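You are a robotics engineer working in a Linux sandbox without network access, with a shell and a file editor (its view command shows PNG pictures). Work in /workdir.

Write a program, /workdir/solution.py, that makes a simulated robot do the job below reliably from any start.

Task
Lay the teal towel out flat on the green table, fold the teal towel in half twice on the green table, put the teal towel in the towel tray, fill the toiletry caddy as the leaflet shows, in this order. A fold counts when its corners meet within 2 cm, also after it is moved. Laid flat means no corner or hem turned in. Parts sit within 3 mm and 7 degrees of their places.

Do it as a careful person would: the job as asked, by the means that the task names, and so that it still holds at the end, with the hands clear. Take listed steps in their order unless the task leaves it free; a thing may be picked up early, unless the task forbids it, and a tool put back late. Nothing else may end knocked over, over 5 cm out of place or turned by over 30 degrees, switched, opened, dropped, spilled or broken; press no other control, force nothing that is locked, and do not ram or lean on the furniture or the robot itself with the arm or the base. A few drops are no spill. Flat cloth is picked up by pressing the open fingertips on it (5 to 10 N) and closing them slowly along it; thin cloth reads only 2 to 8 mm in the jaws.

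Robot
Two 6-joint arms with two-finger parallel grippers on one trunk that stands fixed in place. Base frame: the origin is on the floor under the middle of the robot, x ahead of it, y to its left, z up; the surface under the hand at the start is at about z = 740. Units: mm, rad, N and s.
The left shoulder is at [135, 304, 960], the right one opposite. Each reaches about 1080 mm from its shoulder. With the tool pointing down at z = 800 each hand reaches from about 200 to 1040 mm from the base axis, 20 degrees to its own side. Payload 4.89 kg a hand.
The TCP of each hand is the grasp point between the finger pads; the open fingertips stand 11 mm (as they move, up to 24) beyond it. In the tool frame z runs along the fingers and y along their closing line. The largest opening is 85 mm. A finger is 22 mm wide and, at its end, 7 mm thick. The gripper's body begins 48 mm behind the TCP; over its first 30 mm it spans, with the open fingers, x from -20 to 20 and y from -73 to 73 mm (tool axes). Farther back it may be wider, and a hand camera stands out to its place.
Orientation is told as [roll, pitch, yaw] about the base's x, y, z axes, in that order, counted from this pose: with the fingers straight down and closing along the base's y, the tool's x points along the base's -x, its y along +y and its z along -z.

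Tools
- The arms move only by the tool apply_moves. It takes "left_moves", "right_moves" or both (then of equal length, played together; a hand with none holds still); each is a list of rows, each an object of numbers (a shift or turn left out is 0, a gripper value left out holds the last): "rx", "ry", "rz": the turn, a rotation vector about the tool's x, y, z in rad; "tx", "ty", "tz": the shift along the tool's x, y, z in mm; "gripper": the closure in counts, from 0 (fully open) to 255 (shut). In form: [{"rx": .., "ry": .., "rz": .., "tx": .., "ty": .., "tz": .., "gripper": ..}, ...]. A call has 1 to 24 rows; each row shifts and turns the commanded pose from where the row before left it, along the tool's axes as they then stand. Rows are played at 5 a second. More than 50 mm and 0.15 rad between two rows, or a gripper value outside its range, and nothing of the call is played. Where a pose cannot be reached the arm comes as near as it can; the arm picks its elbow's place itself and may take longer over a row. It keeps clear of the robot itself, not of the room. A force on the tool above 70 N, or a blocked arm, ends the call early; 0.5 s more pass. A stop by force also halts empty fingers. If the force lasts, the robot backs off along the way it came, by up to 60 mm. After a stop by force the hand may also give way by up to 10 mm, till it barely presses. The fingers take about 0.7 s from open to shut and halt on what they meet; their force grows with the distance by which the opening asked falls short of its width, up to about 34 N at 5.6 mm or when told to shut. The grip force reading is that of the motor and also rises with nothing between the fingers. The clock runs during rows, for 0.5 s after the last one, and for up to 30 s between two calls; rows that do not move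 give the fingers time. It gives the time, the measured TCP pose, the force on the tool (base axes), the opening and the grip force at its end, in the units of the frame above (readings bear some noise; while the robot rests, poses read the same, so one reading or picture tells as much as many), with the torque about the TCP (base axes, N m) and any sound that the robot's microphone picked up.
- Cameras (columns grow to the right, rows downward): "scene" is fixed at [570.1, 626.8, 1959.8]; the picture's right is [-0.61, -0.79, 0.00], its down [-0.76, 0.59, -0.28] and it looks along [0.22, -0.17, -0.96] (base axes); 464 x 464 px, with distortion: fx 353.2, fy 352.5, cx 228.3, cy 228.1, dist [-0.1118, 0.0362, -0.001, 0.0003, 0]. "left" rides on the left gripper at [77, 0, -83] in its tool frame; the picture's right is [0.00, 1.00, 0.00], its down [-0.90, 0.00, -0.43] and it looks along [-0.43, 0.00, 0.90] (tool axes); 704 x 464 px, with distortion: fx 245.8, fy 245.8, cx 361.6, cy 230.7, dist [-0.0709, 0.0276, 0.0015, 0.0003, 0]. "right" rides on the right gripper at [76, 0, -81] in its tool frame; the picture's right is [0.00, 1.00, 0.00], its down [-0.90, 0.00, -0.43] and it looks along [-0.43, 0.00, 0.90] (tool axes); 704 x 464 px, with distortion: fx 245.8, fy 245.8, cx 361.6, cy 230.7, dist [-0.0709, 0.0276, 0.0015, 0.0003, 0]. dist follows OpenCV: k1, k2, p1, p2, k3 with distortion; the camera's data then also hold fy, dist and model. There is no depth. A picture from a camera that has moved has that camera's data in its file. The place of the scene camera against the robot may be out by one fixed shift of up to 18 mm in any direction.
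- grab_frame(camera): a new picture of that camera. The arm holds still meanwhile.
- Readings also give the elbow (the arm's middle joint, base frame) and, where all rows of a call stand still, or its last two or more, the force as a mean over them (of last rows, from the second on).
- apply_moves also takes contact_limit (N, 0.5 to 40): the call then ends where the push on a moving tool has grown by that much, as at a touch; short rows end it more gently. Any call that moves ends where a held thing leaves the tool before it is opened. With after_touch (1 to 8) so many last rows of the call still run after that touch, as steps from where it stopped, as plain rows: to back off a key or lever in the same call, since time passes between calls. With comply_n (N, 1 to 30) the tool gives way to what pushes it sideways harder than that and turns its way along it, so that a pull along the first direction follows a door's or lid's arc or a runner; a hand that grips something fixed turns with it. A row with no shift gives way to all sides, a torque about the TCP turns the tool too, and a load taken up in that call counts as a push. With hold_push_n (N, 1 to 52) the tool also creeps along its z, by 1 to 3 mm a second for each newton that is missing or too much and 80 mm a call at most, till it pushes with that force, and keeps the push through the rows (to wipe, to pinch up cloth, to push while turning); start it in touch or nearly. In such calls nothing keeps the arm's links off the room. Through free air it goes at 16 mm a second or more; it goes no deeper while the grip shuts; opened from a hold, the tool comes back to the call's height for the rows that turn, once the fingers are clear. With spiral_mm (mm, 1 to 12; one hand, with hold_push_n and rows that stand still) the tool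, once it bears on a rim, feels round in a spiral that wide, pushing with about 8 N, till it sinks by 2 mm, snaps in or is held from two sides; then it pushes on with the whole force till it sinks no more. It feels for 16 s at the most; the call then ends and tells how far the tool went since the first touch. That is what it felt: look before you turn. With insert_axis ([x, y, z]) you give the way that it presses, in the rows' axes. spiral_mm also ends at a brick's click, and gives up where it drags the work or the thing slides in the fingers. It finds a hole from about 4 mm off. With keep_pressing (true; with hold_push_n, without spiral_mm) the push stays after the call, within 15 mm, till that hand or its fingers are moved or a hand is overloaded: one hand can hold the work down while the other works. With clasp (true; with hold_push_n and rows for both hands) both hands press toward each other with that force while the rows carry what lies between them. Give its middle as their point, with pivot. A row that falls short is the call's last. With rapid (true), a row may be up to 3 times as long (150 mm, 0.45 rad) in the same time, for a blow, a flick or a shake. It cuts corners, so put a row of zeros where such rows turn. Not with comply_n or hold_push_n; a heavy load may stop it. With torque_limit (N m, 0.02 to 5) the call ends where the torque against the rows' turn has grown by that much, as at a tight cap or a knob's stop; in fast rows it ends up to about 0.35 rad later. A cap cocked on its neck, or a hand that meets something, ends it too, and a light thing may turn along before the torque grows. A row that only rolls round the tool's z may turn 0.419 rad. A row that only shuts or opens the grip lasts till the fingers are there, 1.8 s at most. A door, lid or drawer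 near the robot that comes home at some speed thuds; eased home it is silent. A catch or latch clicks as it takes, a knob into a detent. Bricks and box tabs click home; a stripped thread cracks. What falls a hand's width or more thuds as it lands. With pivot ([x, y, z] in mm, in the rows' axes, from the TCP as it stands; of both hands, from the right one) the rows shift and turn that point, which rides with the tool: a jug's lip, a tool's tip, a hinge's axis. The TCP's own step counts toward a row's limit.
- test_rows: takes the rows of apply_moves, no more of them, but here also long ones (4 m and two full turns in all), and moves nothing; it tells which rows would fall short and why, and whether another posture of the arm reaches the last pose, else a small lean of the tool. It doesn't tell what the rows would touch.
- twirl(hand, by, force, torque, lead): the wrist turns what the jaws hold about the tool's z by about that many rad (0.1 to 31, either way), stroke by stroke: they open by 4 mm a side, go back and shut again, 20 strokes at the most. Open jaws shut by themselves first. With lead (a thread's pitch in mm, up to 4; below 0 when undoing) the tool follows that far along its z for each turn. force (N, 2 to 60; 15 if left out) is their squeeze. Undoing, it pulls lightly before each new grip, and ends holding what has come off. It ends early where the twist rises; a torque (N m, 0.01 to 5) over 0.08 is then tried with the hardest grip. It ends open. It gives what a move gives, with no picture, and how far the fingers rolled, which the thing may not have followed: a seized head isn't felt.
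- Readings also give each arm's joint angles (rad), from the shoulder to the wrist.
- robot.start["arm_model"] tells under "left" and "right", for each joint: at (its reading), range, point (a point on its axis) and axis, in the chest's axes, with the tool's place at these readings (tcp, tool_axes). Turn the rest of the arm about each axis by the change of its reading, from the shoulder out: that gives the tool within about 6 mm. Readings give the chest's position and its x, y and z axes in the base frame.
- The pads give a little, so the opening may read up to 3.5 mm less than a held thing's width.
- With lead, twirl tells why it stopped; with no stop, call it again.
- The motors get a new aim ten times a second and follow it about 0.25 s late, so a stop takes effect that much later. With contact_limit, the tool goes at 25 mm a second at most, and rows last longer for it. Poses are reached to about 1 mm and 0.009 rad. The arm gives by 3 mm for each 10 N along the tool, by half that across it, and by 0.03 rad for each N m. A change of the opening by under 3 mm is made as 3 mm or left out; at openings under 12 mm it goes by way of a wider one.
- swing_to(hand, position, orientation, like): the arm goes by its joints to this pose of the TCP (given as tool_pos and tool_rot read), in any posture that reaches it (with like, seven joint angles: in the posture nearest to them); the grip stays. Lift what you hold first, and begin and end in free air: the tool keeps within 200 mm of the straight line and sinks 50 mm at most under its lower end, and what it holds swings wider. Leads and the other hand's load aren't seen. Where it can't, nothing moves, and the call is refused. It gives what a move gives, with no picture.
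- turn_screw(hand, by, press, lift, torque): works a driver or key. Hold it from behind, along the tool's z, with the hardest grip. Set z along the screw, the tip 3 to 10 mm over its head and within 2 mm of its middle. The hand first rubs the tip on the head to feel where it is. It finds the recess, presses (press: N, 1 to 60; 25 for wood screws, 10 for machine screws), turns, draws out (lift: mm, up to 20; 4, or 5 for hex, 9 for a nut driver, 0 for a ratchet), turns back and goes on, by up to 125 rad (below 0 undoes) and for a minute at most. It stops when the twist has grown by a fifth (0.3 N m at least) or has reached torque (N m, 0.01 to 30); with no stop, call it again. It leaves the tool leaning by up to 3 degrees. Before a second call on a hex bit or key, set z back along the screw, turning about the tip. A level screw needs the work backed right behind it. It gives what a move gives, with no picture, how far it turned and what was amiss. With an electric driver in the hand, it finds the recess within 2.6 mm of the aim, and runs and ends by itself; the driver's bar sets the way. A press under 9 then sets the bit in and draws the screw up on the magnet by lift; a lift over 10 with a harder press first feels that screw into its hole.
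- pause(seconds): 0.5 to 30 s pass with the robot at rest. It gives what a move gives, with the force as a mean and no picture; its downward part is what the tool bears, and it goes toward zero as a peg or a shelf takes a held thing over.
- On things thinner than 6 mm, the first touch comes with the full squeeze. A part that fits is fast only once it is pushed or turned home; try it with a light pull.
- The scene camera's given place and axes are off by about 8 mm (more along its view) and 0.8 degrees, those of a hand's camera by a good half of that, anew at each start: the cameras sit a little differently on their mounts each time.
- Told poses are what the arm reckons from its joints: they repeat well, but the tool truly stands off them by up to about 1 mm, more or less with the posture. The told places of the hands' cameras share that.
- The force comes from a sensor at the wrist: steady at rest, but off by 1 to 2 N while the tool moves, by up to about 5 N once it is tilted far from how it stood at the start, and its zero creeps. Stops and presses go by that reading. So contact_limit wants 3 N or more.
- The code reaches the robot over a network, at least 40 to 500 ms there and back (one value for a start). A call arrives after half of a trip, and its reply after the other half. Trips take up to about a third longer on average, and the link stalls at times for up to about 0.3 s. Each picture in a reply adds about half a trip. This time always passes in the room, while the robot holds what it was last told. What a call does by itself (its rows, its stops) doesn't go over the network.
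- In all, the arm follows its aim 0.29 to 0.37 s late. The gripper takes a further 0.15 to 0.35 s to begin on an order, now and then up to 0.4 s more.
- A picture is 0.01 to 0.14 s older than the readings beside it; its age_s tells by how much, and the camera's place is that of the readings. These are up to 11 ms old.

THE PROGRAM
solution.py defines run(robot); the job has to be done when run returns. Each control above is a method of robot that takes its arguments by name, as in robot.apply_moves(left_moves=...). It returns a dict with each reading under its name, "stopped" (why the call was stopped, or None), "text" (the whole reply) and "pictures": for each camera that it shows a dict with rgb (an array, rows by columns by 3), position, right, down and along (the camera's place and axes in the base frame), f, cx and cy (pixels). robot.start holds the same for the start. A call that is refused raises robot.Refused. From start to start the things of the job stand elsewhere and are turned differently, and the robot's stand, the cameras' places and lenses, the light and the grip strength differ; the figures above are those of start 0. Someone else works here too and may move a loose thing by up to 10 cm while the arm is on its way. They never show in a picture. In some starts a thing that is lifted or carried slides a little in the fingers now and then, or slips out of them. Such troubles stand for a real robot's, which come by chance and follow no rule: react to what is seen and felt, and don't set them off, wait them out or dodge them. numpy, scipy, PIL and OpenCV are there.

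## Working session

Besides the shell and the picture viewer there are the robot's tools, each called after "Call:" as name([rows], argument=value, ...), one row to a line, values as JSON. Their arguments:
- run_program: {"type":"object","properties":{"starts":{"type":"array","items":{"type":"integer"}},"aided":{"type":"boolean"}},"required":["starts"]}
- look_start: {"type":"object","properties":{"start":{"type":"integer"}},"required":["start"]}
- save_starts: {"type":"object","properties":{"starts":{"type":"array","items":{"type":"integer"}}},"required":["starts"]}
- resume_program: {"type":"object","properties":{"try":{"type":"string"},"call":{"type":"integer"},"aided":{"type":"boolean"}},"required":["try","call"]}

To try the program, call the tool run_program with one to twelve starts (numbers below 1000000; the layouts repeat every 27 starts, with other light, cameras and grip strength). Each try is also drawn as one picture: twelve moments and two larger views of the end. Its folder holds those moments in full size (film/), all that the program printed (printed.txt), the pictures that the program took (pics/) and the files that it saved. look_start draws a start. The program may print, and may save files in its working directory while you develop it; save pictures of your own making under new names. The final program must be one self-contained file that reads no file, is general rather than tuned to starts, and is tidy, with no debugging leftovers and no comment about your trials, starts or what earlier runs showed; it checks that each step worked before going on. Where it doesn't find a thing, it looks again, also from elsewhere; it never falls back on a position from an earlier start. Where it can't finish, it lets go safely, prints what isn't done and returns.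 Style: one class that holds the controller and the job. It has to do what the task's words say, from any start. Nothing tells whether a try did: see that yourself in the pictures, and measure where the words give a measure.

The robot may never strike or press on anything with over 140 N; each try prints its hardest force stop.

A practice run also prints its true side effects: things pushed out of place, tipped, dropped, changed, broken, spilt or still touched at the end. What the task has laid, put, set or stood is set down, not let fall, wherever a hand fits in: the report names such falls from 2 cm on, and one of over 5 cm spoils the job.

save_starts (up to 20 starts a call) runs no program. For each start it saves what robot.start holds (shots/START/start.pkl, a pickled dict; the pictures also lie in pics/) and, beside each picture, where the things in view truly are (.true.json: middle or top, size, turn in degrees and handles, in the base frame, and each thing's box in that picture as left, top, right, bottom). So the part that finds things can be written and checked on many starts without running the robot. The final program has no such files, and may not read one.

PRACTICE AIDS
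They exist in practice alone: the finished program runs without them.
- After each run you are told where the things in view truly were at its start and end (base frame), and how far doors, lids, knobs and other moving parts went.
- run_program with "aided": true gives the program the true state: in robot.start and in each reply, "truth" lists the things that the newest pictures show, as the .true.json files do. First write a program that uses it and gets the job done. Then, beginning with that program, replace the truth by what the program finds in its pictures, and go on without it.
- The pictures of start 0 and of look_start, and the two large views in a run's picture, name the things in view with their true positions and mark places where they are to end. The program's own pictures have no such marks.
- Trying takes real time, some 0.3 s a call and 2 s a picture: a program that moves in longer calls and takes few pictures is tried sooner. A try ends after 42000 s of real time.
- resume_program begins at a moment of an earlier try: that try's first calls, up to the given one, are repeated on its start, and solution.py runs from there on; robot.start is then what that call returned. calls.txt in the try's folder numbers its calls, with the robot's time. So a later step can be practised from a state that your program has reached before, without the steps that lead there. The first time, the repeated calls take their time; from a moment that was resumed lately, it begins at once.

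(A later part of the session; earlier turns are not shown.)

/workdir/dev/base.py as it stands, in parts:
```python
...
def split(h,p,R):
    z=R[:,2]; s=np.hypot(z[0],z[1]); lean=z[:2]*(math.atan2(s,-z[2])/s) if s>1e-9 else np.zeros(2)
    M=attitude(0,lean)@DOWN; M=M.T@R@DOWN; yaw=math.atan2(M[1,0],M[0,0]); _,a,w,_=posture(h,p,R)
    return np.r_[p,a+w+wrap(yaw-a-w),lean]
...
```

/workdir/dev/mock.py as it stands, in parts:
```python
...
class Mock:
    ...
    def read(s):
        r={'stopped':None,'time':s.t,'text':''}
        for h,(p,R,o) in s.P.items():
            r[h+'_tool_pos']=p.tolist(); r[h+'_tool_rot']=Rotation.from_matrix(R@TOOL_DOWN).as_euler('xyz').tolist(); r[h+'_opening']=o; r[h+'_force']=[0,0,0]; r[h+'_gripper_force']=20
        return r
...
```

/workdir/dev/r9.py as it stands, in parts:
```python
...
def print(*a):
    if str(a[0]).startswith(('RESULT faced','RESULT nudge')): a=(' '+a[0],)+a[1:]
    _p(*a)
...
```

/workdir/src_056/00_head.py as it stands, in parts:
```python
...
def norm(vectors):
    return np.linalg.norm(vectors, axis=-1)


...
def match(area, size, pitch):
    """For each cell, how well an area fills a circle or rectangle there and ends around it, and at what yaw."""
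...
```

Call:
run_program(starts=[309,310,311,312,313,314,315,316,317,318,319,320])

```text
start 309: the program ran to its end; ended at 1154 s after 543 calls; force stops 0; side effects: none; picture: runs/056_start309/film.png
truly, at the start (base frame, mm): teal towel middle [851.0, 278.0, 764.0], its own corners [[964.0, 280.0, 743.0], [827.0, 225.0, 742.0], [810.0, 155.0, 749.0], [872.0, 429.0, 746.0]], 26% lying open; green table top [993.0, 138.0, 740.0], turned -135.0 degrees; towel tray inside top [1104.0, 468.0, 746.0], turned -163.0 degrees; toiletry caddy middle [726.0, 9.0, 759.0], turned 48.0 degrees; shampoo bottle middle [670.0, 107.0, 787.0], turned -135.0 degrees; conditioner bottle middle [578.0, -52.0, 787.0], turned -100.0 degrees; shower gel bottle middle [614.0, 51.0, 787.0], turned -135.0 degrees; body lotion bottle middle [507.0, 21.0, 787.0], turned 30.0 degrees; soap dish middle [620.0, 156.0, 759.0], turned -135.0 degrees; lavender soap middle [571.0, 206.0, 758.0], turned -135.0 degrees; cotton bud pot middle [564.0, 101.0, 774.0], turned -135.0 degrees; pot lid middle [515.0, 150.0, 757.0], turned -135.0 degrees; lip balm tin middle [463.0, 105.0, 760.0], turned 67.0 degrees; toiletries board middle [615.0, 50.0, 744.0], turned -135.0 degrees
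truly, at the end (base frame, mm): teal towel middle [1089.0, 485.0, 757.0], its own corners [[996.0, 559.0, 770.0], [981.0, 552.0, 762.0], [983.0, 549.0, 756.0], [992.0, 552.0, 749.0]], 27% lying open; green table top [993.0, 138.0, 740.0], turned -135.0 degrees; towel tray inside top [1104.0, 468.0, 746.0], turned -163.0 degrees; toiletry caddy middle [726.0, 9.0, 759.0], turned 47.0 degrees; shampoo bottle middle [652.0, -20.0, 797.0], turned 45.0 degrees; conditioner bottle middle [684.0, 15.0, 797.0], turned 48.0 degrees; shower gel bottle middle [717.0, 51.0, 797.0], turned 48.0 degrees; body lotion bottle middle [749.0, 86.0, 797.0], turned 45.0 degrees; soap dish middle [706.0, -53.0, 769.0], turned -133.0 degrees; lavender soap middle [706.0, -53.0, 781.0], turned -133.0 degrees; cotton bud pot middle [756.0, 1.0, 784.0], turned -132.0 degrees; pot lid middle [756.0, 1.0, 810.0], turned -132.0 degrees; lip balm tin middle [795.0, 44.0, 770.0], turned 70.0 degrees
Trying again: the fingers did not catch the towel.

start 310: the program ran to its end; ended at 1203 s after 539 calls; force stops 0; side effects: none; picture: runs/056_start310/film.png
truly, at the start (base frame, mm): teal towel middle [816.0, 455.0, 764.0], its own corners [[929.0, 456.0, 743.0], [792.0, 402.0, 742.0], [774.0, 332.0, 749.0], [836.0, 606.0, 746.0]], 26% lying open; green table top [958.0, 315.0, 740.0], turned -135.0 degrees; towel tray inside top [1056.0, 699.0, 746.0], turned -130.0 degrees; toiletry caddy middle [656.0, 150.0, 759.0], turned -135.0 degrees; shampoo bottle middle [634.0, 284.0, 787.0], turned -135.0 degrees; conditioner bottle middle [426.0, 168.0, 755.0], turned -54.0 degrees; shower gel bottle middle [578.0, 228.0, 787.0], turned -135.0 degrees; body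 lotion bottle middle [543.0, 182.0, 787.0], turned 100.0 degrees; soap dish middle [585.0, 333.0, 759.0], turned -135.0 degrees; lavender soap middle [535.0, 383.0, 758.0], turned -135.0 degrees; cotton bud pot middle [529.0, 277.0, 774.0], turned -135.0 degrees; pot lid middle [474.0, 338.0, 757.0], turned -75.0 degrees; lip balm tin middle [431.0, 257.0, 760.0], turned 171.0 degrees; toiletries board middle [580.0, 226.0, 744.0], turned -135.0 degrees
truly, at the end (base frame, mm): teal towel middle [1039.0, 712.0, 757.0], its own corners [[910.0, 701.0, 758.0], [920.0, 706.0, 767.0], [922.0, 710.0, 749.0], [916.0, 697.0, 753.0]], 27% lying open; green table top [958.0, 315.0, 740.0], turned -135.0 degrees; towel tray inside top [1056.0, 699.0, 746.0], turned -130.0 degrees; toiletry caddy middle [656.0, 150.0, 759.0], turned -135.0 degrees; shampoo bottle middle [732.0, 176.0, 797.0], turned -133.0 degrees; conditioner bottle middle [698.0, 143.0, 797.0], turned -134.0 degrees; shower gel bottle middle [664.0, 108.0, 797.0], turned -134.0 degrees; body lotion bottle middle [631.0, 74.0, 797.0], turned -133.0 degrees; soap dish middle [680.0, 212.0, 769.0], turned -135.0 degrees; lavender soap middle [680.0, 212.0, 781.0], turned -135.0 degrees; cotton bud pot middle [628.0, 159.0, 784.0], turned -134.0 degrees; pot lid middle [628.0, 159.0, 810.0], turned -75.0 degrees; lip balm tin middle [587.0, 118.0, 770.0], turned 171.0 degrees

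start 311: the program ran to its end; ended at 2084 s after 962 calls; force stops 0; side effects: none; picture: runs/056_start311/film.png
truly, at the start (base frame, mm): teal towel middle [816.0, 455.0, 764.0], its own corners [[929.0, 456.0, 743.0], [792.0, 402.0, 742.0], [774.0, 332.0, 749.0], [836.0, 606.0, 746.0]], 26% lying open; green table top [958.0, 315.0, 740.0], turned -135.0 degrees; towel tray inside top [1094.0, 678.0, 746.0], turned -142.0 degrees; toiletry caddy middle [656.0, 150.0, 759.0], turned -135.0 degrees; shampoo bottle middle [619.0, 284.0, 787.0], turned 6.0 degrees; conditioner bottle middle [535.0, 172.0, 787.0], turned -98.0 degrees; shower gel bottle middle [578.0, 228.0, 787.0], turned -135.0 degrees; body lotion bottle middle [465.0, 209.0, 787.0], turned 49.0 degrees; soap dish middle [585.0, 333.0, 759.0], turned -135.0 degrees; lavender soap middle [535.0, 383.0, 758.0], turned -135.0 degrees; cotton bud pot middle [529.0, 277.0, 774.0], turned -135.0 degrees; pot lid middle [455.0, 327.0, 757.0], turned -113.0 degrees; lip balm tin middle [424.0, 271.0, 760.0], turned -135.0 degrees; toiletries board middle [580.0, 226.0, 744.0], turned -135.0 degrees
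truly, at the end (base frame, mm): teal towel middle [1078.0, 698.0, 757.0], its own corners [[965.0, 729.0, 767.0], [952.0, 721.0, 760.0], [956.0, 718.0, 755.0], [959.0, 723.0, 749.0]], 27% lying open; green table top [958.0, 315.0, 740.0], turned -135.0 degrees; towel tray inside top [1094.0, 678.0, 746.0], turned -142.0 degrees; toiletry caddy middle [656.0, 149.0, 759.0], turned -135.0 degrees; shampoo bottle middle [733.0, 175.0, 797.0], turned -133.0 degrees; conditioner bottle middle [698.0, 142.0, 797.0], turned -136.0 degrees; shower gel bottle middle [664.0, 107.0, 797.0], turned -136.0 degrees; body lotion bottle middle [630.0, 73.0, 797.0], turned -136.0 degrees; soap dish middle [679.0, 211.0, 769.0], turned -135.0 degrees; lavender soap middle [680.0, 211.0, 781.0], turned -134.0 degrees; cotton bud pot middle [628.0, 158.0, 784.0], turned -135.0 degrees; pot lid middle [628.0, 158.0, 810.0], turned -112.0 degrees; lip balm tin middle [587.0, 117.0, 770.0], turned -105.0 degrees
Trying again: the fingers caught only one layer.
Folding again: a corner is hidden.
Folding again: the corners lie 28 mm apart.

start 312: the program ran to its end; ended at 3292 s after 1410 calls; force stops 0; side effects: none; picture: runs/056_start312/film.png
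truly, at the start (base frame, mm): teal towel middle [887.0, 242.0, 764.0], its own corners [[1000.0, 244.0, 743.0], [863.0, 189.0, 742.0], [845.0, 120.0, 749.0], [907.0, 394.0, 746.0]], 26% lying open; green table top [1029.0, 103.0, 740.0], turned -135.0 degrees; towel tray inside top [1115.0, 445.0, 746.0], turned -162.0 degrees; toiletry caddy middle [763.0, -48.0, 759.0], turned -145.0 degrees; shampoo bottle middle [685.0, 39.0, 787.0], turned 114.0 degrees; conditioner bottle middle [578.0, -52.0, 787.0], turned -107.0 degrees; shower gel bottle middle [625.0, -13.0, 787.0], turned 1.0 degrees; body lotion bottle middle [549.0, 31.0, 787.0], turned -157.0 degrees; soap dish middle [649.0, 116.0, 759.0], turned -137.0 degrees; lavender soap middle [582.0, 155.0, 758.0], turned 118.0 degrees; cotton bud pot middle [591.0, 62.0, 774.0], turned -137.0 degrees; pot lid middle [543.0, 113.0, 757.0], turned -137.0 degrees; lip balm tin middle [485.0, 59.0, 760.0], turned -137.0 degrees; toiletries board middle [640.0, 9.0, 744.0], turned -137.0 degrees
truly, at the end (base frame, mm): teal towel middle [1105.0, 467.0, 760.0], its own corners [[999.0, 536.0, 758.0], [1008.0, 540.0, 768.0], [1016.0, 543.0, 749.0], [1005.0, 536.0, 752.0]], 26% lying open; green table top [1029.0, 103.0, 740.0], turned -135.0 degrees; towel tray inside top [1115.0, 445.0, 746.0], turned -162.0 degrees; toiletry caddy middle [764.0, -48.0, 759.0], turned -145.0 degrees; shampoo bottle middle [843.0, -36.0, 797.0], turned -147.0 degrees; conditioner bottle middle [803.0, -63.0, 797.0], turned -145.0 degrees; shower gel bottle middle [764.0, -90.0, 797.0], turned -145.0 degrees; body lotion bottle middle [725.0, -117.0, 797.0], turned -145.0 degrees; soap dish middle [797.0, 9.0, 769.0],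 turned -144.0 degrees; lavender soap middle [798.0, 9.0, 781.0], turned 35.0 degrees; cotton bud pot middle [737.0, -34.0, 784.0], turned -136.0 degrees; pot lid middle [737.0, -33.0, 810.0], turned -87.0 degrees; lip balm tin middle [690.0, -67.0, 770.0], turned -132.0 degrees
Trying again: the towel slipped from the fingers.
Trying again: a corner of the towel is not where it should be.
Folding again: the outline after fold 1 is not neat.
Folding again: the corners lie 19 mm apart.
Folding again: the corners lie 19 mm apart.
Trying again: the fingers did not catch the towel.
Folding again: the corners lie 19 mm apart.

start 313: the program ran to its end; ended at 1079 s after 493 calls; force stops 0; side effects: none; picture: runs/056_start313/film.png
truly, at the start (base frame, mm): teal towel middle [887.0, 242.0, 764.0], its own corners [[1000.0, 244.0, 743.0], [863.0, 189.0, 742.0], [845.0, 120.0, 749.0], [907.0, 394.0, 746.0]], 26% lying open; green table top [1029.0, 103.0, 740.0], turned -135.0 degrees; towel tray inside top [1111.0, 481.0, 746.0], turned -115.0 degrees; toiletry caddy middle [679.0, -137.0, 759.0], turned -140.0 degrees; shampoo bottle middle [655.0, 110.0, 787.0], turned 79.0 degrees; conditioner bottle middle [623.0, -23.0, 787.0], turned -148.0 degrees; shower gel bottle middle [789.0, -23.0, 787.0], turned -44.0 degrees; body lotion bottle middle [518.0, -4.0, 787.0], turned -161.0 degrees; soap dish middle [600.0, 59.0, 759.0], turned 53.0 degrees; lavender soap middle [606.0, 170.0, 758.0], turned -135.0 degrees; cotton bud pot middle [729.0, 11.0, 774.0], turned 41.0 degrees; pot lid middle [535.0, 110.0, 757.0], turned -161.0 degrees; lip balm tin middle [494.0, 59.0, 760.0], turned -135.0 degrees; toiletries board middle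 [651.0, 14.0, 744.0], turned -135.0 degrees
truly, at the end (base frame, mm): teal towel middle [1091.0, 473.0, 757.0], its own corners [[972.0, 461.0, 771.0], [969.0, 449.0, 763.0], [969.0, 452.0, 756.0], [972.0, 460.0, 751.0]], 27% lying open; green table top [1029.0, 103.0, 740.0], turned -135.0 degrees; towel tray inside top [1111.0, 481.0, 746.0], turned -115.0 degrees; toiletry caddy middle [680.0, -137.0, 759.0], turned -140.0 degrees; shampoo bottle middle [758.0, -117.0, 797.0], turned -141.0 degrees; conditioner bottle middle [721.0, -148.0, 797.0], turned -140.0 degrees; shower gel bottle middle [684.0, -179.0, 797.0], turned -139.0 degrees; body lotion bottle middle [648.0, -210.0, 797.0], turned -140.0 degrees; soap dish middle [708.0, -77.0, 769.0], turned 40.0 degrees; lavender soap middle [709.0, -78.0, 781.0], turned -140.0 degrees; cotton bud pot middle [652.0, -125.0, 784.0], turned 36.0 degrees; pot lid middle [651.0, -125.0, 810.0], turned -167.0 degrees; lip balm tin middle [607.0, -162.0, 770.0], turned -140.0 degrees

start 314: the program ran to its end; ended at 1844 s after 735 calls; force stops 0; side effects: none; picture: runs/056_start314/film.png
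truly, at the start (base frame, mm): teal towel middle [887.0, 243.0, 764.0], its own corners [[1000.0, 244.0, 743.0], [863.0, 190.0, 742.0], [845.0, 120.0, 749.0], [907.0, 394.0, 746.0]], 26% lying open; green table top [1029.0, 103.0, 740.0], turned -135.0 degrees; towel tray inside top [1110.0, 442.0, 746.0], turned -145.0 degrees; toiletry caddy middle [727.0, -62.0, 759.0], turned -135.0 degrees; shampoo bottle middle [705.0, 72.0, 787.0], turned -135.0 degrees; conditioner bottle middle [606.0, -52.0, 787.0], turned 45.0 degrees; shower gel bottle middle [661.0, 36.0, 787.0], turned 59.0 degrees; body lotion bottle middle [527.0, -15.0, 787.0], turned 51.0 degrees; soap dish middle [646.0, 121.0, 759.0], turned 145.0 degrees; lavender soap middle [606.0, 171.0, 758.0], turned -135.0 degrees; cotton bud pot middle [600.0, 65.0, 774.0], turned -135.0 degrees; pot lid middle [547.0, 147.0, 757.0], turned 55.0 degrees; lip balm tin middle [502.0, 96.0, 760.0], turned 49.0 degrees; toiletries board middle [651.0, 14.0, 744.0], turned -135.0 degrees
truly, at the end (base frame, mm): teal towel middle [1090.0, 454.0, 757.0], its own corners [[967.0, 478.0, 763.0], [977.0, 489.0, 768.0], [974.0, 486.0, 749.0], [967.0, 478.0, 757.0]], 27% lying open; green table top [1029.0, 103.0, 740.0], turned -135.0 degrees; towel tray inside top [1110.0, 442.0, 746.0], turned -145.0 degrees; toiletry caddy middle [727.0, -62.0, 759.0], turned -135.0 degrees; shampoo bottle middle [803.0, -36.0, 797.0], turned -135.0 degrees; conditioner bottle middle [769.0, -70.0, 797.0], turned -135.0 degrees; shower gel bottle middle [736.0, -104.0, 797.0], turned -137.0 degrees; body lotion bottle middle [700.0, -138.0, 797.0], turned -137.0 degrees; soap dish middle [750.0, -1.0, 769.0], turned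 -135.0 degrees; lavender soap middle [751.0, 0.0, 781.0], turned -135.0 degrees; cotton bud pot middle [698.0, -53.0, 784.0], turned -134.0 degrees; pot lid middle [698.0, -52.0, 810.0], turned 26.0 degrees; lip balm tin middle [658.0, -94.0, 770.0], turned 49.0 degrees
Trying again: the towel slipped from the fingers.
Trying again: the towel slipped from the fingers.
Trying again: the towel slipped from the fingers.

start 315: the program ran to its end; ended at 1491 s after 649 calls; force stops 0; side effects: none; picture: runs/056_start315/film.png
truly, at the start (base frame, mm): teal towel middle [816.0, 455.0, 764.0], its own corners [[929.0, 456.0, 743.0], [792.0, 402.0, 742.0], [774.0, 332.0, 749.0], [836.0, 606.0, 746.0]], 26% lying open; green table top [958.0, 315.0, 740.0], turned -135.0 degrees; towel tray inside top [1056.0, 618.0, 746.0], turned -154.0 degrees; toiletry caddy middle [656.0, 150.0, 759.0], turned -135.0 degrees; shampoo bottle middle [634.0, 284.0, 787.0], turned -135.0 degrees; conditioner bottle middle [523.0, 172.0, 787.0], turned -135.0 degrees; shower gel bottle middle [582.0, 241.0, 787.0], turned -173.0 degrees; body lotion bottle middle [473.0, 221.0, 787.0], turned -135.0 degrees; soap dish middle [585.0, 333.0, 759.0], turned -135.0 degrees; lavender soap middle [500.0, 371.0, 758.0], turned -156.0 degrees; cotton bud pot middle [529.0, 277.0, 774.0], turned -135.0 degrees; pot lid middle [470.0, 301.0, 757.0], turned 59.0 degrees; lip balm tin middle [407.0, 252.0, 760.0], turned -51.0 degrees; toiletries board middle [580.0, 226.0, 744.0], turned -135.0 degrees
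truly, at the end (base frame, mm): teal towel middle [1039.0, 636.0, 757.0], its own corners [[931.0, 685.0, 767.0], [920.0, 682.0, 760.0], [923.0, 680.0, 754.0], [932.0, 687.0, 749.0]], 27% lying open; green table top [958.0, 315.0, 740.0], turned -135.0 degrees; towel tray inside top [1056.0, 618.0, 746.0], turned -154.0 degrees; toiletry caddy middle [656.0, 150.0, 759.0], turned -135.0 degrees; shampoo bottle middle [732.0, 175.0, 797.0], turned -136.0 degrees; conditioner bottle middle [698.0, 142.0, 797.0], turned -136.0 degrees; shower gel bottle middle [663.0, 108.0, 797.0], turned -132.0 degrees; body lotion bottle middle [630.0, 73.0, 797.0], turned -135.0 degrees; soap dish middle [680.0, 211.0, 769.0], turned -135.0 degrees; lavender soap middle [679.0, 211.0, 781.0], turned -135.0 degrees; cotton bud pot middle [627.0, 159.0, 784.0], turned -134.0 degrees; pot lid middle [627.0, 159.0, 810.0], turned 59.0 degrees; lip balm tin middle [586.0, 118.0, 770.0], turned -52.0 degrees
Folding again: the corners lie 22 mm apart.

start 316: the program ran to its end; ended at 2913 s after 1192 calls; force stops 0; side effects: none; picture: runs/056_start316/film.png
truly, at the start (base frame, mm): teal towel middle [816.0, 455.0, 764.0], its own corners [[929.0, 456.0, 743.0], [792.0, 402.0, 742.0], [774.0, 332.0, 749.0], [836.0, 606.0, 746.0]], 26% lying open; green table top [958.0, 315.0, 740.0], turned -135.0 degrees; towel tray inside top [1054.0, 677.0, 746.0], turned -141.0 degrees; toiletry caddy middle [658.0, 150.0, 759.0], turned -133.0 degrees; shampoo bottle middle [619.0, 261.0, 787.0], turned 6.0 degrees; conditioner bottle middle [515.0, 167.0, 787.0], turned -136.0 degrees; shower gel bottle middle [564.0, 237.0, 787.0], turned -66.0 degrees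; body lotion bottle middle [462.0, 191.0, 787.0], turned 87.0 degrees; soap dish middle [580.0, 327.0, 759.0], turned -136.0 degrees; lavender soap middle [511.0, 372.0, 758.0], turned 121.0 degrees; cotton bud pot middle [523.0, 272.0, 774.0], turned -136.0 degrees; pot lid middle [475.0, 323.0, 757.0], turned -136.0 degrees; lip balm tin middle [444.0, 272.0, 760.0], turned 149.0 degrees; toiletries board middle [573.0, 221.0, 744.0], turned -136.0 degrees
truly, at the end (base frame, mm): teal towel middle [1035.0, 694.0, 757.0], its own corners [[921.0, 716.0, 773.0], [910.0, 707.0, 765.0], [912.0, 718.0, 757.0], [918.0, 720.0, 750.0]], 27% lying open; green table top [958.0, 315.0, 740.0], turned -135.0 degrees; towel tray inside top [1054.0, 677.0, 746.0], turned -141.0 degrees; toiletry caddy middle [661.0, 149.0, 759.0], turned -135.0 degrees; shampoo bottle middle [737.0, 175.0, 797.0], turned -133.0 degrees; conditioner bottle middle [702.0, 141.0, 797.0], turned -135.0 degrees; shower gel bottle middle [669.0, 107.0, 797.0], turned -136.0 degrees; body lotion bottle middle [635.0, 74.0, 797.0], turned -136.0 degrees; soap dish middle [685.0, 210.0, 769.0], turned -135.0 degrees; lavender soap middle [685.0, 211.0, 781.0], turned 45.0 degrees; cotton bud pot middle [632.0, 158.0, 784.0], turned -135.0 degrees; pot lid middle [633.0, 158.0, 810.0], turned 164.0 degrees; lip balm tin middle [592.0, 118.0, 770.0], turned -167.0 degrees
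Folding again: a corner is hidden.
Folding again: the corners lie 18 mm apart.
Folding again: the outline after fold 2 is not neat.

start 317: the program ran to its end; ended at 1254 s after 558 calls; force stops 0; side effects: none; picture: runs/056_start317/film.png
truly, at the start (base frame, mm): teal towel middle [887.0, 243.0, 764.0], its own corners [[1000.0, 244.0, 743.0], [863.0, 190.0, 742.0], [845.0, 120.0, 750.0], [903.0, 384.0, 761.0]], 26% lying open; green table top [1029.0, 103.0, 740.0], turned -135.0 degrees; towel tray inside top [1095.0, 436.0, 746.0], turned -113.0 degrees; toiletry caddy middle [721.0, -70.0, 759.0], turned -137.0 degrees; shampoo bottle middle [703.0, 64.0, 787.0], turned -137.0 degrees; conditioner bottle middle [588.0, -44.0, 787.0], turned -137.0 degrees; shower gel bottle middle [416.0, 26.0, 755.0], turned 132.0 degrees; body lotion bottle middle [523.0, -12.0, 787.0], turned -132.0 degrees; soap dish middle [655.0, 115.0, 759.0], turned -137.0 degrees; lavender soap middle [669.0, 18.0, 758.0], turned -62.0 degrees; cotton bud pot middle [598.0, 61.0, 774.0], turned -137.0 degrees; pot lid middle [550.0, 112.0, 757.0], turned -137.0 degrees; lip balm tin middle [518.0, 63.0, 760.0], turned -165.0 degrees; toiletries board middle [647.0, 9.0, 744.0], turned -137.0 degrees
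truly, at the end (base frame, mm): teal towel middle [1077.0, 438.0, 757.0], its own corners [[960.0, 415.0, 771.0], [956.0, 402.0, 760.0], [961.0, 403.0, 755.0], [959.0, 412.0, 749.0]], 27% lying open; green table top [1029.0, 103.0, 740.0], turned -135.0 degrees; towel tray inside top [1096.0, 440.0, 746.0], turned -114.0 degrees; toiletry caddy middle [721.0, -70.0, 759.0], turned -137.0 degrees; shampoo bottle middle [798.0, -46.0, 797.0], turned -137.0 degrees; conditioner bottle middle [762.0, -79.0, 797.0], turned -137.0 degrees; shower gel bottle middle [729.0, -112.0, 797.0], turned -137.0 degrees; body lotion bottle middle [693.0, -146.0, 797.0], turned -137.0 degrees; soap dish middle [747.0, -10.0, 769.0], turned -136.0 degrees; lavender soap middle [746.0, -9.0, 781.0], turned -136.0 degrees; cotton bud pot middle [693.0, -60.0, 784.0], turned -139.0 degrees; pot lid middle [694.0, -60.0, 810.0], turned -138.0 degrees; lip balm tin middle [651.0, -100.0, 770.0], turned -122.0 degrees
Trying again: the fingers did not catch the towel.

start 318: the program ran to its end; ended at 3327 s after 1297 calls; force stops 0; side effects: none; picture: runs/056_start318/film.png
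truly, at the start (base frame, mm): teal towel middle [851.0, 278.0, 764.0], its own corners [[964.0, 280.0, 743.0], [827.0, 225.0, 742.0], [810.0, 155.0, 749.0], [872.0, 429.0, 746.0]], 26% lying open; green table top [993.0, 138.0, 740.0], turned -135.0 degrees; towel tray inside top [1065.0, 460.0, 746.0], turned -164.0 degrees; toiletry caddy middle [692.0, -27.0, 759.0], turned -135.0 degrees; shampoo bottle middle [670.0, 107.0, 787.0], turned -135.0 degrees; conditioner bottle middle [556.0, 18.0, 787.0], turned -152.0 degrees; shower gel bottle middle [614.0, 51.0, 787.0], turned -135.0 degrees; body lotion bottle middle [477.0, 43.0, 787.0], turned -81.0 degrees; soap dish middle [620.0, 156.0, 759.0], turned -135.0 degrees; lavender soap middle [571.0, 206.0, 758.0], turned -135.0 degrees; cotton bud pot middle [564.0, 101.0, 774.0], turned -135.0 degrees; pot lid middle [498.0, 147.0, 757.0], turned 28.0 degrees; lip balm tin middle [431.0, 98.0, 760.0], turned -20.0 degrees; toiletries board middle [615.0, 50.0, 744.0], turned -135.0 degrees
truly, at the end (base frame, mm): teal towel middle [1055.0, 480.0, 759.0], its own corners [[947.0, 549.0, 761.0], [963.0, 557.0, 774.0], [962.0, 553.0, 750.0], [955.0, 546.0, 756.0]], 26% lying open; green table top [993.0, 138.0, 740.0], turned -135.0 degrees; towel tray inside top [1065.0, 460.0, 746.0], turned -164.0 degrees; toiletry caddy middle [692.0, -27.0, 759.0], turned -135.0 degrees; shampoo bottle middle [767.0, -1.0, 797.0], turned -133.0 degrees; conditioner bottle middle [733.0, -35.0, 797.0], turned -135.0 degrees; shower gel bottle middle [699.0, -69.0, 797.0], turned -135.0 degrees; body lotion bottle middle [666.0, -102.0, 797.0], turned -134.0 degrees; soap dish middle [714.0, 34.0, 769.0], turned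 -135.0 degrees; lavender soap middle [714.0, 34.0, 781.0], turned -135.0 degrees; cotton bud pot middle [663.0, -18.0, 784.0], turned -136.0 degrees; pot lid middle [663.0, -19.0, 810.0], turned 29.0 degrees; lip balm tin middle [621.0, -59.0, 770.0], turned -20.0 degrees
Folding again: the outline after fold 2 is not neat.
Trying again: the towel slipped from the fingers.
Folding again: the corners lie 19 mm apart.
Folding again: the corners lie 20 mm apart.
Folding again: the corners lie 25 mm apart.
Folding again: the corners lie 20 mm apart.

start 319: the program ran to its end; ended at 1759 s after 763 calls; force stops 0; side effects: none; picture: runs/056_start319/film.png
truly, at the start (base frame, mm): teal towel middle [816.0, 455.0, 764.0], its own corners [[929.0, 456.0, 743.0], [792.0, 402.0, 742.0], [774.0, 332.0, 749.0], [836.0, 606.0, 746.0]], 26% lying open; green table top [958.0, 315.0, 740.0], turned -135.0 degrees; towel tray inside top [1060.0, 661.0, 746.0], turned -118.0 degrees; toiletry caddy middle [714.0, 178.0, 759.0], turned 64.0 degrees; shampoo bottle middle [634.0, 284.0, 787.0], turned -135.0 degrees; conditioner bottle middle [543.0, 116.0, 787.0], turned -21.0 degrees; shower gel bottle middle [578.0, 228.0, 787.0], turned -135.0 degrees; body lotion bottle middle [491.0, 226.0, 787.0], turned -167.0 degrees; soap dish middle [585.0, 333.0, 759.0], turned -135.0 degrees; lavender soap middle [525.0, 383.0, 758.0], turned 160.0 degrees; cotton bud pot middle [529.0, 277.0, 774.0], turned -135.0 degrees; pot lid middle [479.0, 327.0, 757.0], turned -135.0 degrees; lip balm tin middle [454.0, 272.0, 760.0], turned -59.0 degrees; toiletries board middle [580.0, 226.0, 744.0], turned -135.0 degrees
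truly, at the end (base frame, mm): teal towel middle [1035.0, 666.0, 757.0], its own corners [[917.0, 628.0, 753.0], [917.0, 643.0, 750.0], [920.0, 637.0, 767.0], [912.0, 632.0, 760.0]], 27% lying open; green table top [958.0, 315.0, 740.0], turned -135.0 degrees; towel tray inside top [1060.0, 661.0, 746.0], turned -118.0 degrees; toiletry caddy middle [714.0, 178.0, 759.0], turned 64.0 degrees; shampoo bottle middle [652.0, 129.0, 797.0], turned 64.0 degrees; conditioner bottle middle [672.0, 172.0, 797.0], turned 64.0 degrees; shower gel bottle middle [694.0, 215.0, 797.0], turned 64.0 degrees; body lotion bottle middle [714.0, 259.0, 797.0], turned 65.0 degrees; soap dish middle [713.0, 112.0, 769.0], turned -116.0 degrees; lavender soap middle [713.0, 112.0, 781.0], turned -116.0 degrees; cotton bud pot middle [746.0, 179.0, 784.0], turned -131.0 degrees; pot lid middle [746.0, 179.0, 810.0], turned -130.0 degrees; lip balm tin middle [771.0, 231.0, 770.0], turned -10.0 degrees
Folding again: the corners lie 21 mm apart.

start 320: the program ran to its end; ended at 2645 s after 1158 calls; force stops 0; side effects: none; picture: runs/056_start320/film.png
truly, at the start (base frame, mm): teal towel middle [816.0, 455.0, 764.0], its own corners [[929.0, 456.0, 743.0], [792.0, 402.0, 742.0], [774.0, 332.0, 749.0], [836.0, 606.0, 746.0]], 26% lying open; green table top [958.0, 315.0, 740.0], turned -135.0 degrees; towel tray inside top [1072.0, 635.0, 746.0], turned -147.0 degrees; toiletry caddy middle [656.0, 150.0, 759.0], turned -135.0 degrees; shampoo bottle middle [630.0, 274.0, 787.0], turned 149.0 degrees; conditioner bottle middle [593.0, 222.0, 787.0], turned 15.0 degrees; shower gel bottle middle [447.0, 212.0, 787.0], turned -42.0 degrees; body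 lotion bottle middle [426.0, 293.0, 787.0], turned -151.0 degrees; soap dish middle [585.0, 333.0, 759.0], turned -135.0 degrees; lavender soap middle [535.0, 383.0, 758.0], turned -135.0 degrees; cotton bud pot middle [510.0, 243.0, 774.0], turned -137.0 degrees; pot lid middle [503.0, 317.0, 757.0], turned -57.0 degrees; lip balm tin middle [392.0, 246.0, 757.0], turned 146.0 degrees; toiletries board middle [580.0, 226.0, 744.0], turned -135.0 degrees
truly, at the end (base frame, mm): teal towel middle [1059.0, 654.0, 758.0], its own corners [[943.0, 685.0, 767.0], [936.0, 682.0, 761.0], [937.0, 683.0, 755.0], [949.0, 688.0, 749.0]], 26% lying open; green table top [958.0, 315.0, 740.0], turned -135.0 degrees; towel tray inside top [1072.0, 635.0, 746.0], turned -147.0 degrees; toiletry caddy middle [656.0, 149.0, 759.0], turned -135.0 degrees; shampoo bottle middle [731.0, 175.0, 797.0], turned -134.0 degrees; conditioner bottle middle [697.0, 142.0, 797.0], turned -134.0 degrees; shower gel bottle middle [663.0, 108.0, 797.0], turned -135.0 degrees; body lotion bottle middle [630.0, 73.0, 797.0], turned -137.0 degrees; soap dish middle [680.0, 211.0, 769.0], turned -135.0 degrees; lavender soap middle [680.0, 211.0, 781.0], turned -135.0 degrees; cotton bud pot middle [628.0, 159.0, 784.0], turned -138.0 degrees; pot lid middle [627.0, 159.0, 810.0], turned -27.0 degrees; lip balm tin middle [586.0, 117.0, 770.0], turned 146.0 degrees
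Folding again: the corners lie 18 mm apart.
Folding again: a corner is hidden.
Folding again: a corner is hidden.
Trying again: the towel slipped from the fingers.
Folding again: the corners lie 23 mm apart.
Folding again: the outline after fold 1 is not neat.
```

```bash
cd /workdir; ls runs/056_start309; cat > dev/judge.py <<'E'
import sys,re,glob,os,numpy as np, itertools
def parse(line):
    d={}
    for item in line.split(': ',1)[1].split('; '):
        m=re.match(r'(.*?) (?:middle|top|inside top) \[(.*?)\]',item); t=re.search(r'turned (\S+) deg',item)
        d[m.group(1)]=np.r_[np.array(m.group(2).split(','),float),float(t.group(1)) if t else 0]
        c=re.search(r'corners (\[\[.*?\]\])',item)
        if c: d['corners']=np.array(eval(c.group(1)))
    return d
PL={'shampoo bottle':(-72,35,797,360),'conditioner bottle':(-24,35,797,360),'shower gel bottle':(24,35,797,360),'body lotion bottle':(72,35,797,360),'soap dish':(-60,-27,769,180),'lavender soap':(-60,-27,781,180),'cotton bud pot':(14,-27,784,0),'pot lid':(14,-27,810,0),'lip balm tin':(72,-27,770,0)}
def rot(p,a): a=np.radians(a); return np.asarray(p,float)@np.array([[np.cos(a),np.sin(a)],[-np.sin(a),np.cos(a)]])
def judge(name,d):
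    c=d['corners']; k=d['toiletry caddy']
    pairs=[(0,1),(2,3),(1,2),(0,3),(0,2),(1,3)]
    g2=[np.linalg.norm((c[a]-c[b])[:2]) for a,b in pairs]; g3=[np.linalg.norm(c[a]-c[b]) for a,b in pairs]
    off=[np.linalg.norm(rot(d[n][:2]-k[:2],-k[3])-p[:2]) for n,p in PL.items()]; dz=[d[n][2]-p[2] for n,p in PL.items()]
    yaw=[abs((d[n][3]-k[3]+p[3]/2)%p[3]-p[3]/2) for n,p in PL.items() if p[3]]
    t=d['towel tray']
    print(name,'2D',np.round(g2).astype(int),'3D',np.round(g3).astype(int),'z',(c[:,2]-746).astype(int),'| off %.1f dz %.0f yaw %.0f'%(max(off),max(np.abs(dz)),max(yaw)),'| tray',np.abs(rot(c[:,:2]-t[:2],-t[3])).max(0).round())
if __name__=='__main__':
    for run in sys.argv[1:]:
        for f in sorted(glob.glob('/workdir/runs/%s_start*'%run)):
            for g in glob.glob(f+'/*.txt'):
                L=[l for l in open(g).read().split('\n') if l.startswith('truly, at the end')]
                if L: judge(os.path.basename(f),parse(L[0])); break
E
python3 dev/judge.py 056; grep -l "truly" -r runs/056_start309 | head
```

```text
calls.txt
film
film.png
pics
printed.txt
solution.py
```

View /workdir/runs/056_start309/film.png

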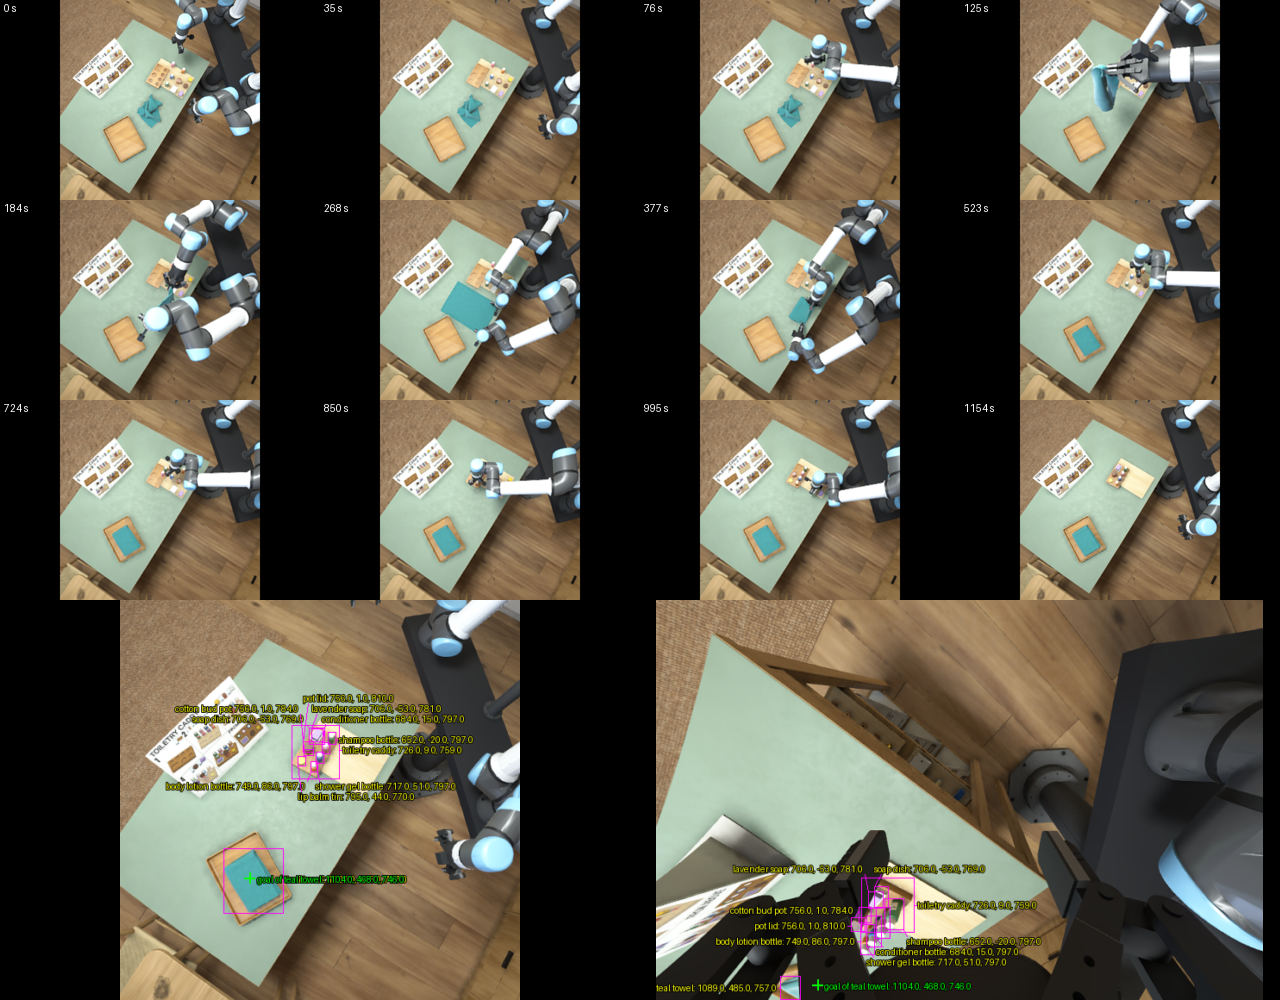

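```bash
cd /workdir; cat > /tmp/j056.py <<'E'
exec(open('/workdir/dev/judge.py').read().split("if __name__")[0])
R={
309:([[996,559,770],[981,552,762],[983,549,756],[992,552,749]],(1104,468,-163),(726,9,47),[(652,-20,45),(684,15,48),(717,51,48),(749,86,45),(706,-53,-133),(706,-53,-133),(756,1,0),(756,1,0),(795,44,0)]),
310:([[910,701,758],[920,706,767],[922,710,749],[916,697,753]],(1056,699,-130),(656,150,-135),[(732,176,-133),(698,143,-134),(664,108,-134),(631,74,-133),(680,212,-135),(680,212,-135),(628,159,0),(628,159,0),(587,118,0)]),
311:([[965,729,767],[952,721,760],[956,718,755],[959,723,749]],(1094,678,-142),(656,149,-135),[(733,175,-133),(698,142,-136),(664,107,-136),(630,73,-136),(679,211,-135),(680,211,-134),(628,158,0),(628,158,0),(587,117,0)]),
312:([[999,536,758],[1008,540,768],[1016,543,749],[1005,536,752]],(1115,445,-162),(764,-48,-145),[(843,-36,-147),(803,-63,-145),(764,-90,-145),(725,-117,-145),(797,9,-144),(798,9,35),(737,-34,0),(737,-33,0),(690,-67,0)]),
313:([[972,461,771],[969,449,763],[969,452,756],[972,460,751]],(1111,481,-115),(680,-137,-140),[(758,-117,-141),(721,-148,-140),(684,-179,-139),(648,-210,-140),(708,-77,40),(709,-78,-140),(652,-125,0),(651,-125,0),(607,-162,0)]),
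314:([[967,478,763],[977,489,768],[974,486,749],[967,478,757]],(1110,442,-145),(727,-62,-135),[(803,-36,-135),(769,-70,-135),(736,-104,-137),(700,-138,-137),(750,-1,-135),(751,0,-135),(698,-53,0),(698,-52,0),(658,-94,0)]),
315:([[931,685,767],[920,682,760],[923,680,754],[932,687,749]],(1056,618,-154),(656,150,-135),[(732,175,-136),(698,142,-136),(663,108,-132),(630,73,-135),(680,211,-135),(679,211,-135),(627,159,0),(627,159,0),(586,118,0)]),
316:([[921,716,773],[910,707,765],[912,718,757],[918,720,750]],(1054,677,-141),(661,149,-135),[(737,175,-133),(702,141,-135),(669,107,-136),(635,74,-136),(685,210,-135),(685,211,45),(632,158,0),(633,158,0),(592,118,0)]),
317:([[960,415,771],[956,402,760],[961,403,755],[959,412,749]],(1096,440,-114),(721,-70,-137),[(798,-46,-137),(762,-79,-137),(729,-112,-137),(693,-146,-137),(747,-10,-136),(746,-9,-136),(693,-60,0),(694,-60,0),(651,-100,0)]),
318:([[947,549,761],[963,557,774],[962,553,750],[955,546,756]],(1065,460,-164),(692,-27,-135),[(767,-1,-133),(733,-35,-135),(699,-69,-135),(666,-102,-134),(714,34,-135),(714,34,-135),(663,-18,0),(663,-19,0),(621,-59,0)]),
319:([[917,628,753],[917,643,750],[920,637,767],[912,632,760]],(1060,661,-118),(714,178,64),[(652,129,64),(672,172,64),(694,215,64),(714,259,65),(713,112,-116),(713,112,-116),(746,179,0),(746,179,0),(771,231,0)]),
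320:([[943,685,767],[936,682,761],[937,683,755],[949,688,749]],(1072,635,-147),(656,149,-135),[(731,175,-134),(697,142,-134),(663,108,-135),(630,73,-137),(680,211,-135),(680,211,-135),(628,159,0),(627,159,0),(586,117,0)]),
}
def show(R):
  for s,(c,t,k,ps) in R.items():
    d={'corners':np.array(c,float),'towel tray':np.r_[t[:2],746,t[2]],'toiletry caddy':np.r_[k[:2],759,k[2]]}
    for (n,p),q in zip(PL.items(),ps): d[n]=np.r_[q[:2],p[2],q[2]]
    judge(str(s),d)
if __name__=='__main__': show(R)
E
python3 /tmp/j056.py; ls runs/056_start309/film; ls runs/056_start309/pics | wc -l; df -h /workdir | tail -1
```

```text
309 2D [17  9  4  8 16 11] 3D [18 12  7 22 22 17] z [24 16 10  3] | off 1.2 dz 0 yaw 2 | tray [ 93. 119.]
310 2D [11 14  4  7 15 10] 3D [14 15 19  9 17 17] z [12 21  3  7] | off 1.2 dz 0 yaw 2 | tray [ 92. 113.]
311 2D [15  6  5  8 14  7] 3D [17  8  7 20 19 13] z [21 14  9  3] | off 1.3 dz 0 yaw 2 | tray [ 85. 121.]
312 2D [10 13  9  6 18  5] 3D [14 13 21  8 20 17] z [12 22  3  6] | off 1.0 dz 0 yaw 2 | tray [ 82. 124.]
313 2D [12  9  3  1  9 11] 3D [15 10  8 20 18 17] z [25 17 10  5] | off 1.0 dz 0 yaw 1 | tray [ 89. 118.]
314 2D [15 11  4  0 11 15] 3D [16 13 19  6 18 18] z [17 22  3 11] | off 1.3 dz 0 yaw 2 | tray [ 96. 115.]
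315 2D [11 11  4  2  9 13] 3D [13 12  7 18 16 17] z [21 14  8  3] | off 1.3 dz 0 yaw 3 | tray [ 94. 117.]
316 2D [14  6 11  5  9 15] 3D [16  9 14 24 18 21] z [27 19 11  4] | off 1.3 dz 0 yaw 2 | tray [ 93. 121.]
317 2D [14  9  5  3 12 10] 3D [17 11  7 22 20 15] z [25 14  9  3] | off 1.7 dz 0 yaw 1 | tray [ 92. 114.]
318 2D [18 10  4  9 16 14] 3D [22 12 24 10 19 23] z [15 28  4 10] | off 1.4 dz 0 yaw 2 | tray [ 89. 121.]
319 2D [15  9  7  6  9 12] 3D [15 12 18  9 17 16] z [ 7  4 21 14] | off 1.6 dz 0 yaw 1 | tray [ 96. 118.]
320 2D [ 8 13  1  7  6 14] 3D [10 14  6 19 14 19] z [21 15  9  3] | off 1.3 dz 0 yaw 2 | tray [ 88. 114.]
00_0s.png
01_35s.png
02_76s.png
03_125s.png
04_184s.png
05_268s.png
06_377s.png
07_523s.png
08_724s.png
09_850s.png
10_995s.png
11_1154s.png
314
/dev/vda        252G   11G   71G  13% /
```

```bash
cd /workdir; grep -il "pat\b\|pat(" dev/*.py | head; head -30 runs/056_start313/calls.txt | cut -c1-220; ls runs/056_start313/pics | head; cat dev/tail1.py | head -80; cat dev/pv.py
```

```text
1 2.2 s apply_moves
2 5.6 s apply_moves
3 5.8 s grab_frame
4 9.5 s apply_moves
5 9.7 s grab_frame
6 13.8 s apply_moves
7 14.0 s grab_frame
8 18.4 s apply_moves
9 18.6 s grab_frame
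10 21.1 s apply_moves
11 21.3 s grab_frame
12 26.6 s apply_moves
13 26.8 s grab_frame
14 29.9 s apply_moves
15 30.1 s grab_frame
16 36.0 s apply_moves
17 40.2 s apply_moves
18 40.5 s grab_frame
19 44.6 s apply_moves
20 44.8 s grab_frame
21 49.3 s apply_moves
22 49.5 s grab_frame
23 51.9 s apply_moves
24 52.1 s grab_frame
25 57.5 s apply_moves
26 57.7 s grab_frame
27 60.7 s apply_moves
28 61.0 s grab_frame
29 64.9 s apply_moves
30 65.1 s grab_frame
000_left.json
000_left.png
000_right.json
000_right.png
000_scene.json
000_scene.png
004_scene.json
004_scene.png
006_right.json
006_right.png


# ======================= dev harness
import builtins
def print(*a):
    with open('log.txt','a') as f: builtins.print(*a,file=f)
    if str(a[0]).startswith(('RESULT','FAILED','Trying')): builtins.print(*a)
np.set_printoptions(precision=1,suppress=True,linewidth=200)
NAMES=dict(zip([p.name for p in PARTS],['shampoo bottle','conditioner bottle','shower gel bottle','body lotion bottle','lip balm tin','cotton bud pot','soap dish','pot lid','lavender soap']))
class Spy:
    def __init__(s,r): s.r=r; s.start=r.start; s.truth={t['name']:t for t in r.start.get('truth') or []}; s.Refused=r.Refused; s.n=0; s.pics=0; s.was={}; s.watch=True; s.hard=''; s.time=0
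    def __getattr__(s,name):
        def call(**kw):
            r=getattr(s.r,name)(**kw); s.n+=1; s.time=r.get('time',s.time)
            for t in r.get('truth') or []:
                s.truth[t['name']]=t
                if s.watch and t['name']!='teal towel' and ('centre' in t or 'top' in t):
                    t=dict(t,centre=t.get('centre',t.get('top')))
                    o=s.was.setdefault(t['name'],t)
                    if norm(np.subtract(t['centre'],o['centre']))>3: print('RESULT MOVED #%d'%s.n,t['name'],np.subtract(t['centre'],o['centre']).round().tolist()); s.was[t['name']]=t
            if 'left_tool_pos' in r:
                extra=[l for l in r['text'].split('chest axes')[-1].split('\n')[1:] if l and 'changed by as much' not in l and 'stops so far' not in l]
                extra+=[l for l in r['text'].split('\n') if 'out of reach' in l]
                hard=[l for l in extra if 'hardest press' in l]; extra=[l for l in extra if 'hardest press' not in l]
                if hard and hard[0]!=s.hard: s.hard=hard[0]; print('RESULT #%d'%s.n,hard[0])
                if extra or (r['stopped'] and not kw.get('contact_limit')): print('    #%d'%s.n,str(r['stopped'])[:70],'|',' | '.join(extra)[:260])
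            return r
        return call
_fit=fit_outline; LASTFIT=[None]
def fit_outline(*a,**k):
    r=_fit(*a,**k); LASTFIT[0]=r; return r
class Dev(Housekeeper):
    def T(s,n): return s.robot.truth.get(NAMES.get(n,n))
    def say(s,*a): print('#%d t%d'%(s.robot.n,s.robot.time),*a)
    def inspect(s,part):
        r=super().inspect(part); t=s.T(part.name)
        s.say('inspect',part.name,r[0],'lying' if r[1] else '', (np.r_[r[0][:2]-t['centre'][:2],r[0][2]-t['foot_top_z'][1]],t['yaw'],t['tilt']) if t else ''); return r
    def take(s,part,pose,yaw):
        r=super().take(part,pose,yaw); s.say(' take',r,'check',LASTFIT[0][0][:2]-pose[:2],'%.2f'%LASTFIT[0][1],'at',s.pose('left')[0]-pose[:3],'open',s.opening('left'),s.reading['left_gripper_force']); return r
    def settle(s,point,axes,drop):
        n=s.robot.n; super().settle(point,axes,drop); p,R=s.pose('left'); s.say('  settle',s.robot.n-n,point-p-drop*R[:,2])
    def track_caddy(s,views):
        old=s.caddy.copy(); r=super().track_caddy(views); s.say('  caddy',True,'%.2f'%LASTFIT[0][1],(s.caddy-old)*[1,1,1,57.3]); return r
    def seat(s,part,axes,drop,offset):
        r=super().seat(part,axes,drop,offset); p,R=s.pose('left')
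        s.say(' seat',r,'foot over caddy top %.1f'%(p[2]-drop-s.caddy[2]),'xy',(p+drop*R[:,2])[:2]-s.place_of(part),'F',s.reading['left_force'],'open',s.opening('left')); return r
    def report(s):
        c=s.T('toiletry caddy')
        if not c: return
        a=math.radians(c['yaw']); print('caddy',c['centre'],c['yaw'],c['tilt'])
        for p in PARTS:
            t=s.T(p.name); print('  %-15s'%p.name,turned(np.subtract(t['centre'][:2],c['centre'][:2]),-a)-p.place,t['foot_top_z'],'yaw',wrap(t['yaw']-c['yaw'],360),'tilt',t['tilt'])
# contact sheet of a try's pictures by call number: pv.py RUN first last [cols] [scale]
import sys,glob,os,cv2,numpy as np
def pics(name):
    d='/workdir/runs/'+name
    P=sorted((f for f in glob.glob(d+'/pics/*.png') if not os.path.basename(f).startswith('000')),key=lambda f:int(os.path.basename(f).split('_')[0]))
    C=[(int(l.split()[0]),float(l.split()[1])) for l in open(d+'/calls.txt') if 'grab_frame' in l]
    assert len(P)==len(C),(len(P),len(C)); return [(c,t,p) for (c,t),p in zip(C,P)]
if __name__=='__main__':
    a,b=map(int,sys.argv[2:4]); cols=int(sys.argv[4]) if len(sys.argv)>4 else 3; sc=float(sys.argv[5]) if len(sys.argv)>5 else .7
    I=[]
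    for c,t,p in pics(sys.argv[1]):
        if a<=c<=b:
            im=cv2.resize(cv2.imread(p),(int(704*sc),int(464*sc)),interpolation=cv2.INTER_AREA); cv2.putText(im,'%d t%d %s'%(c,t,p.split('_')[-1][0]),(4,18),0,.6,(0,255,255),2); I.append(im)
    while len(I)%cols: I.append(I[0]*0)
    cv2.imwrite('/tmp/a.png',np.vstack([np.hstack(I[i:i+cols]) for i in range(0,len(I),cols)]))
```

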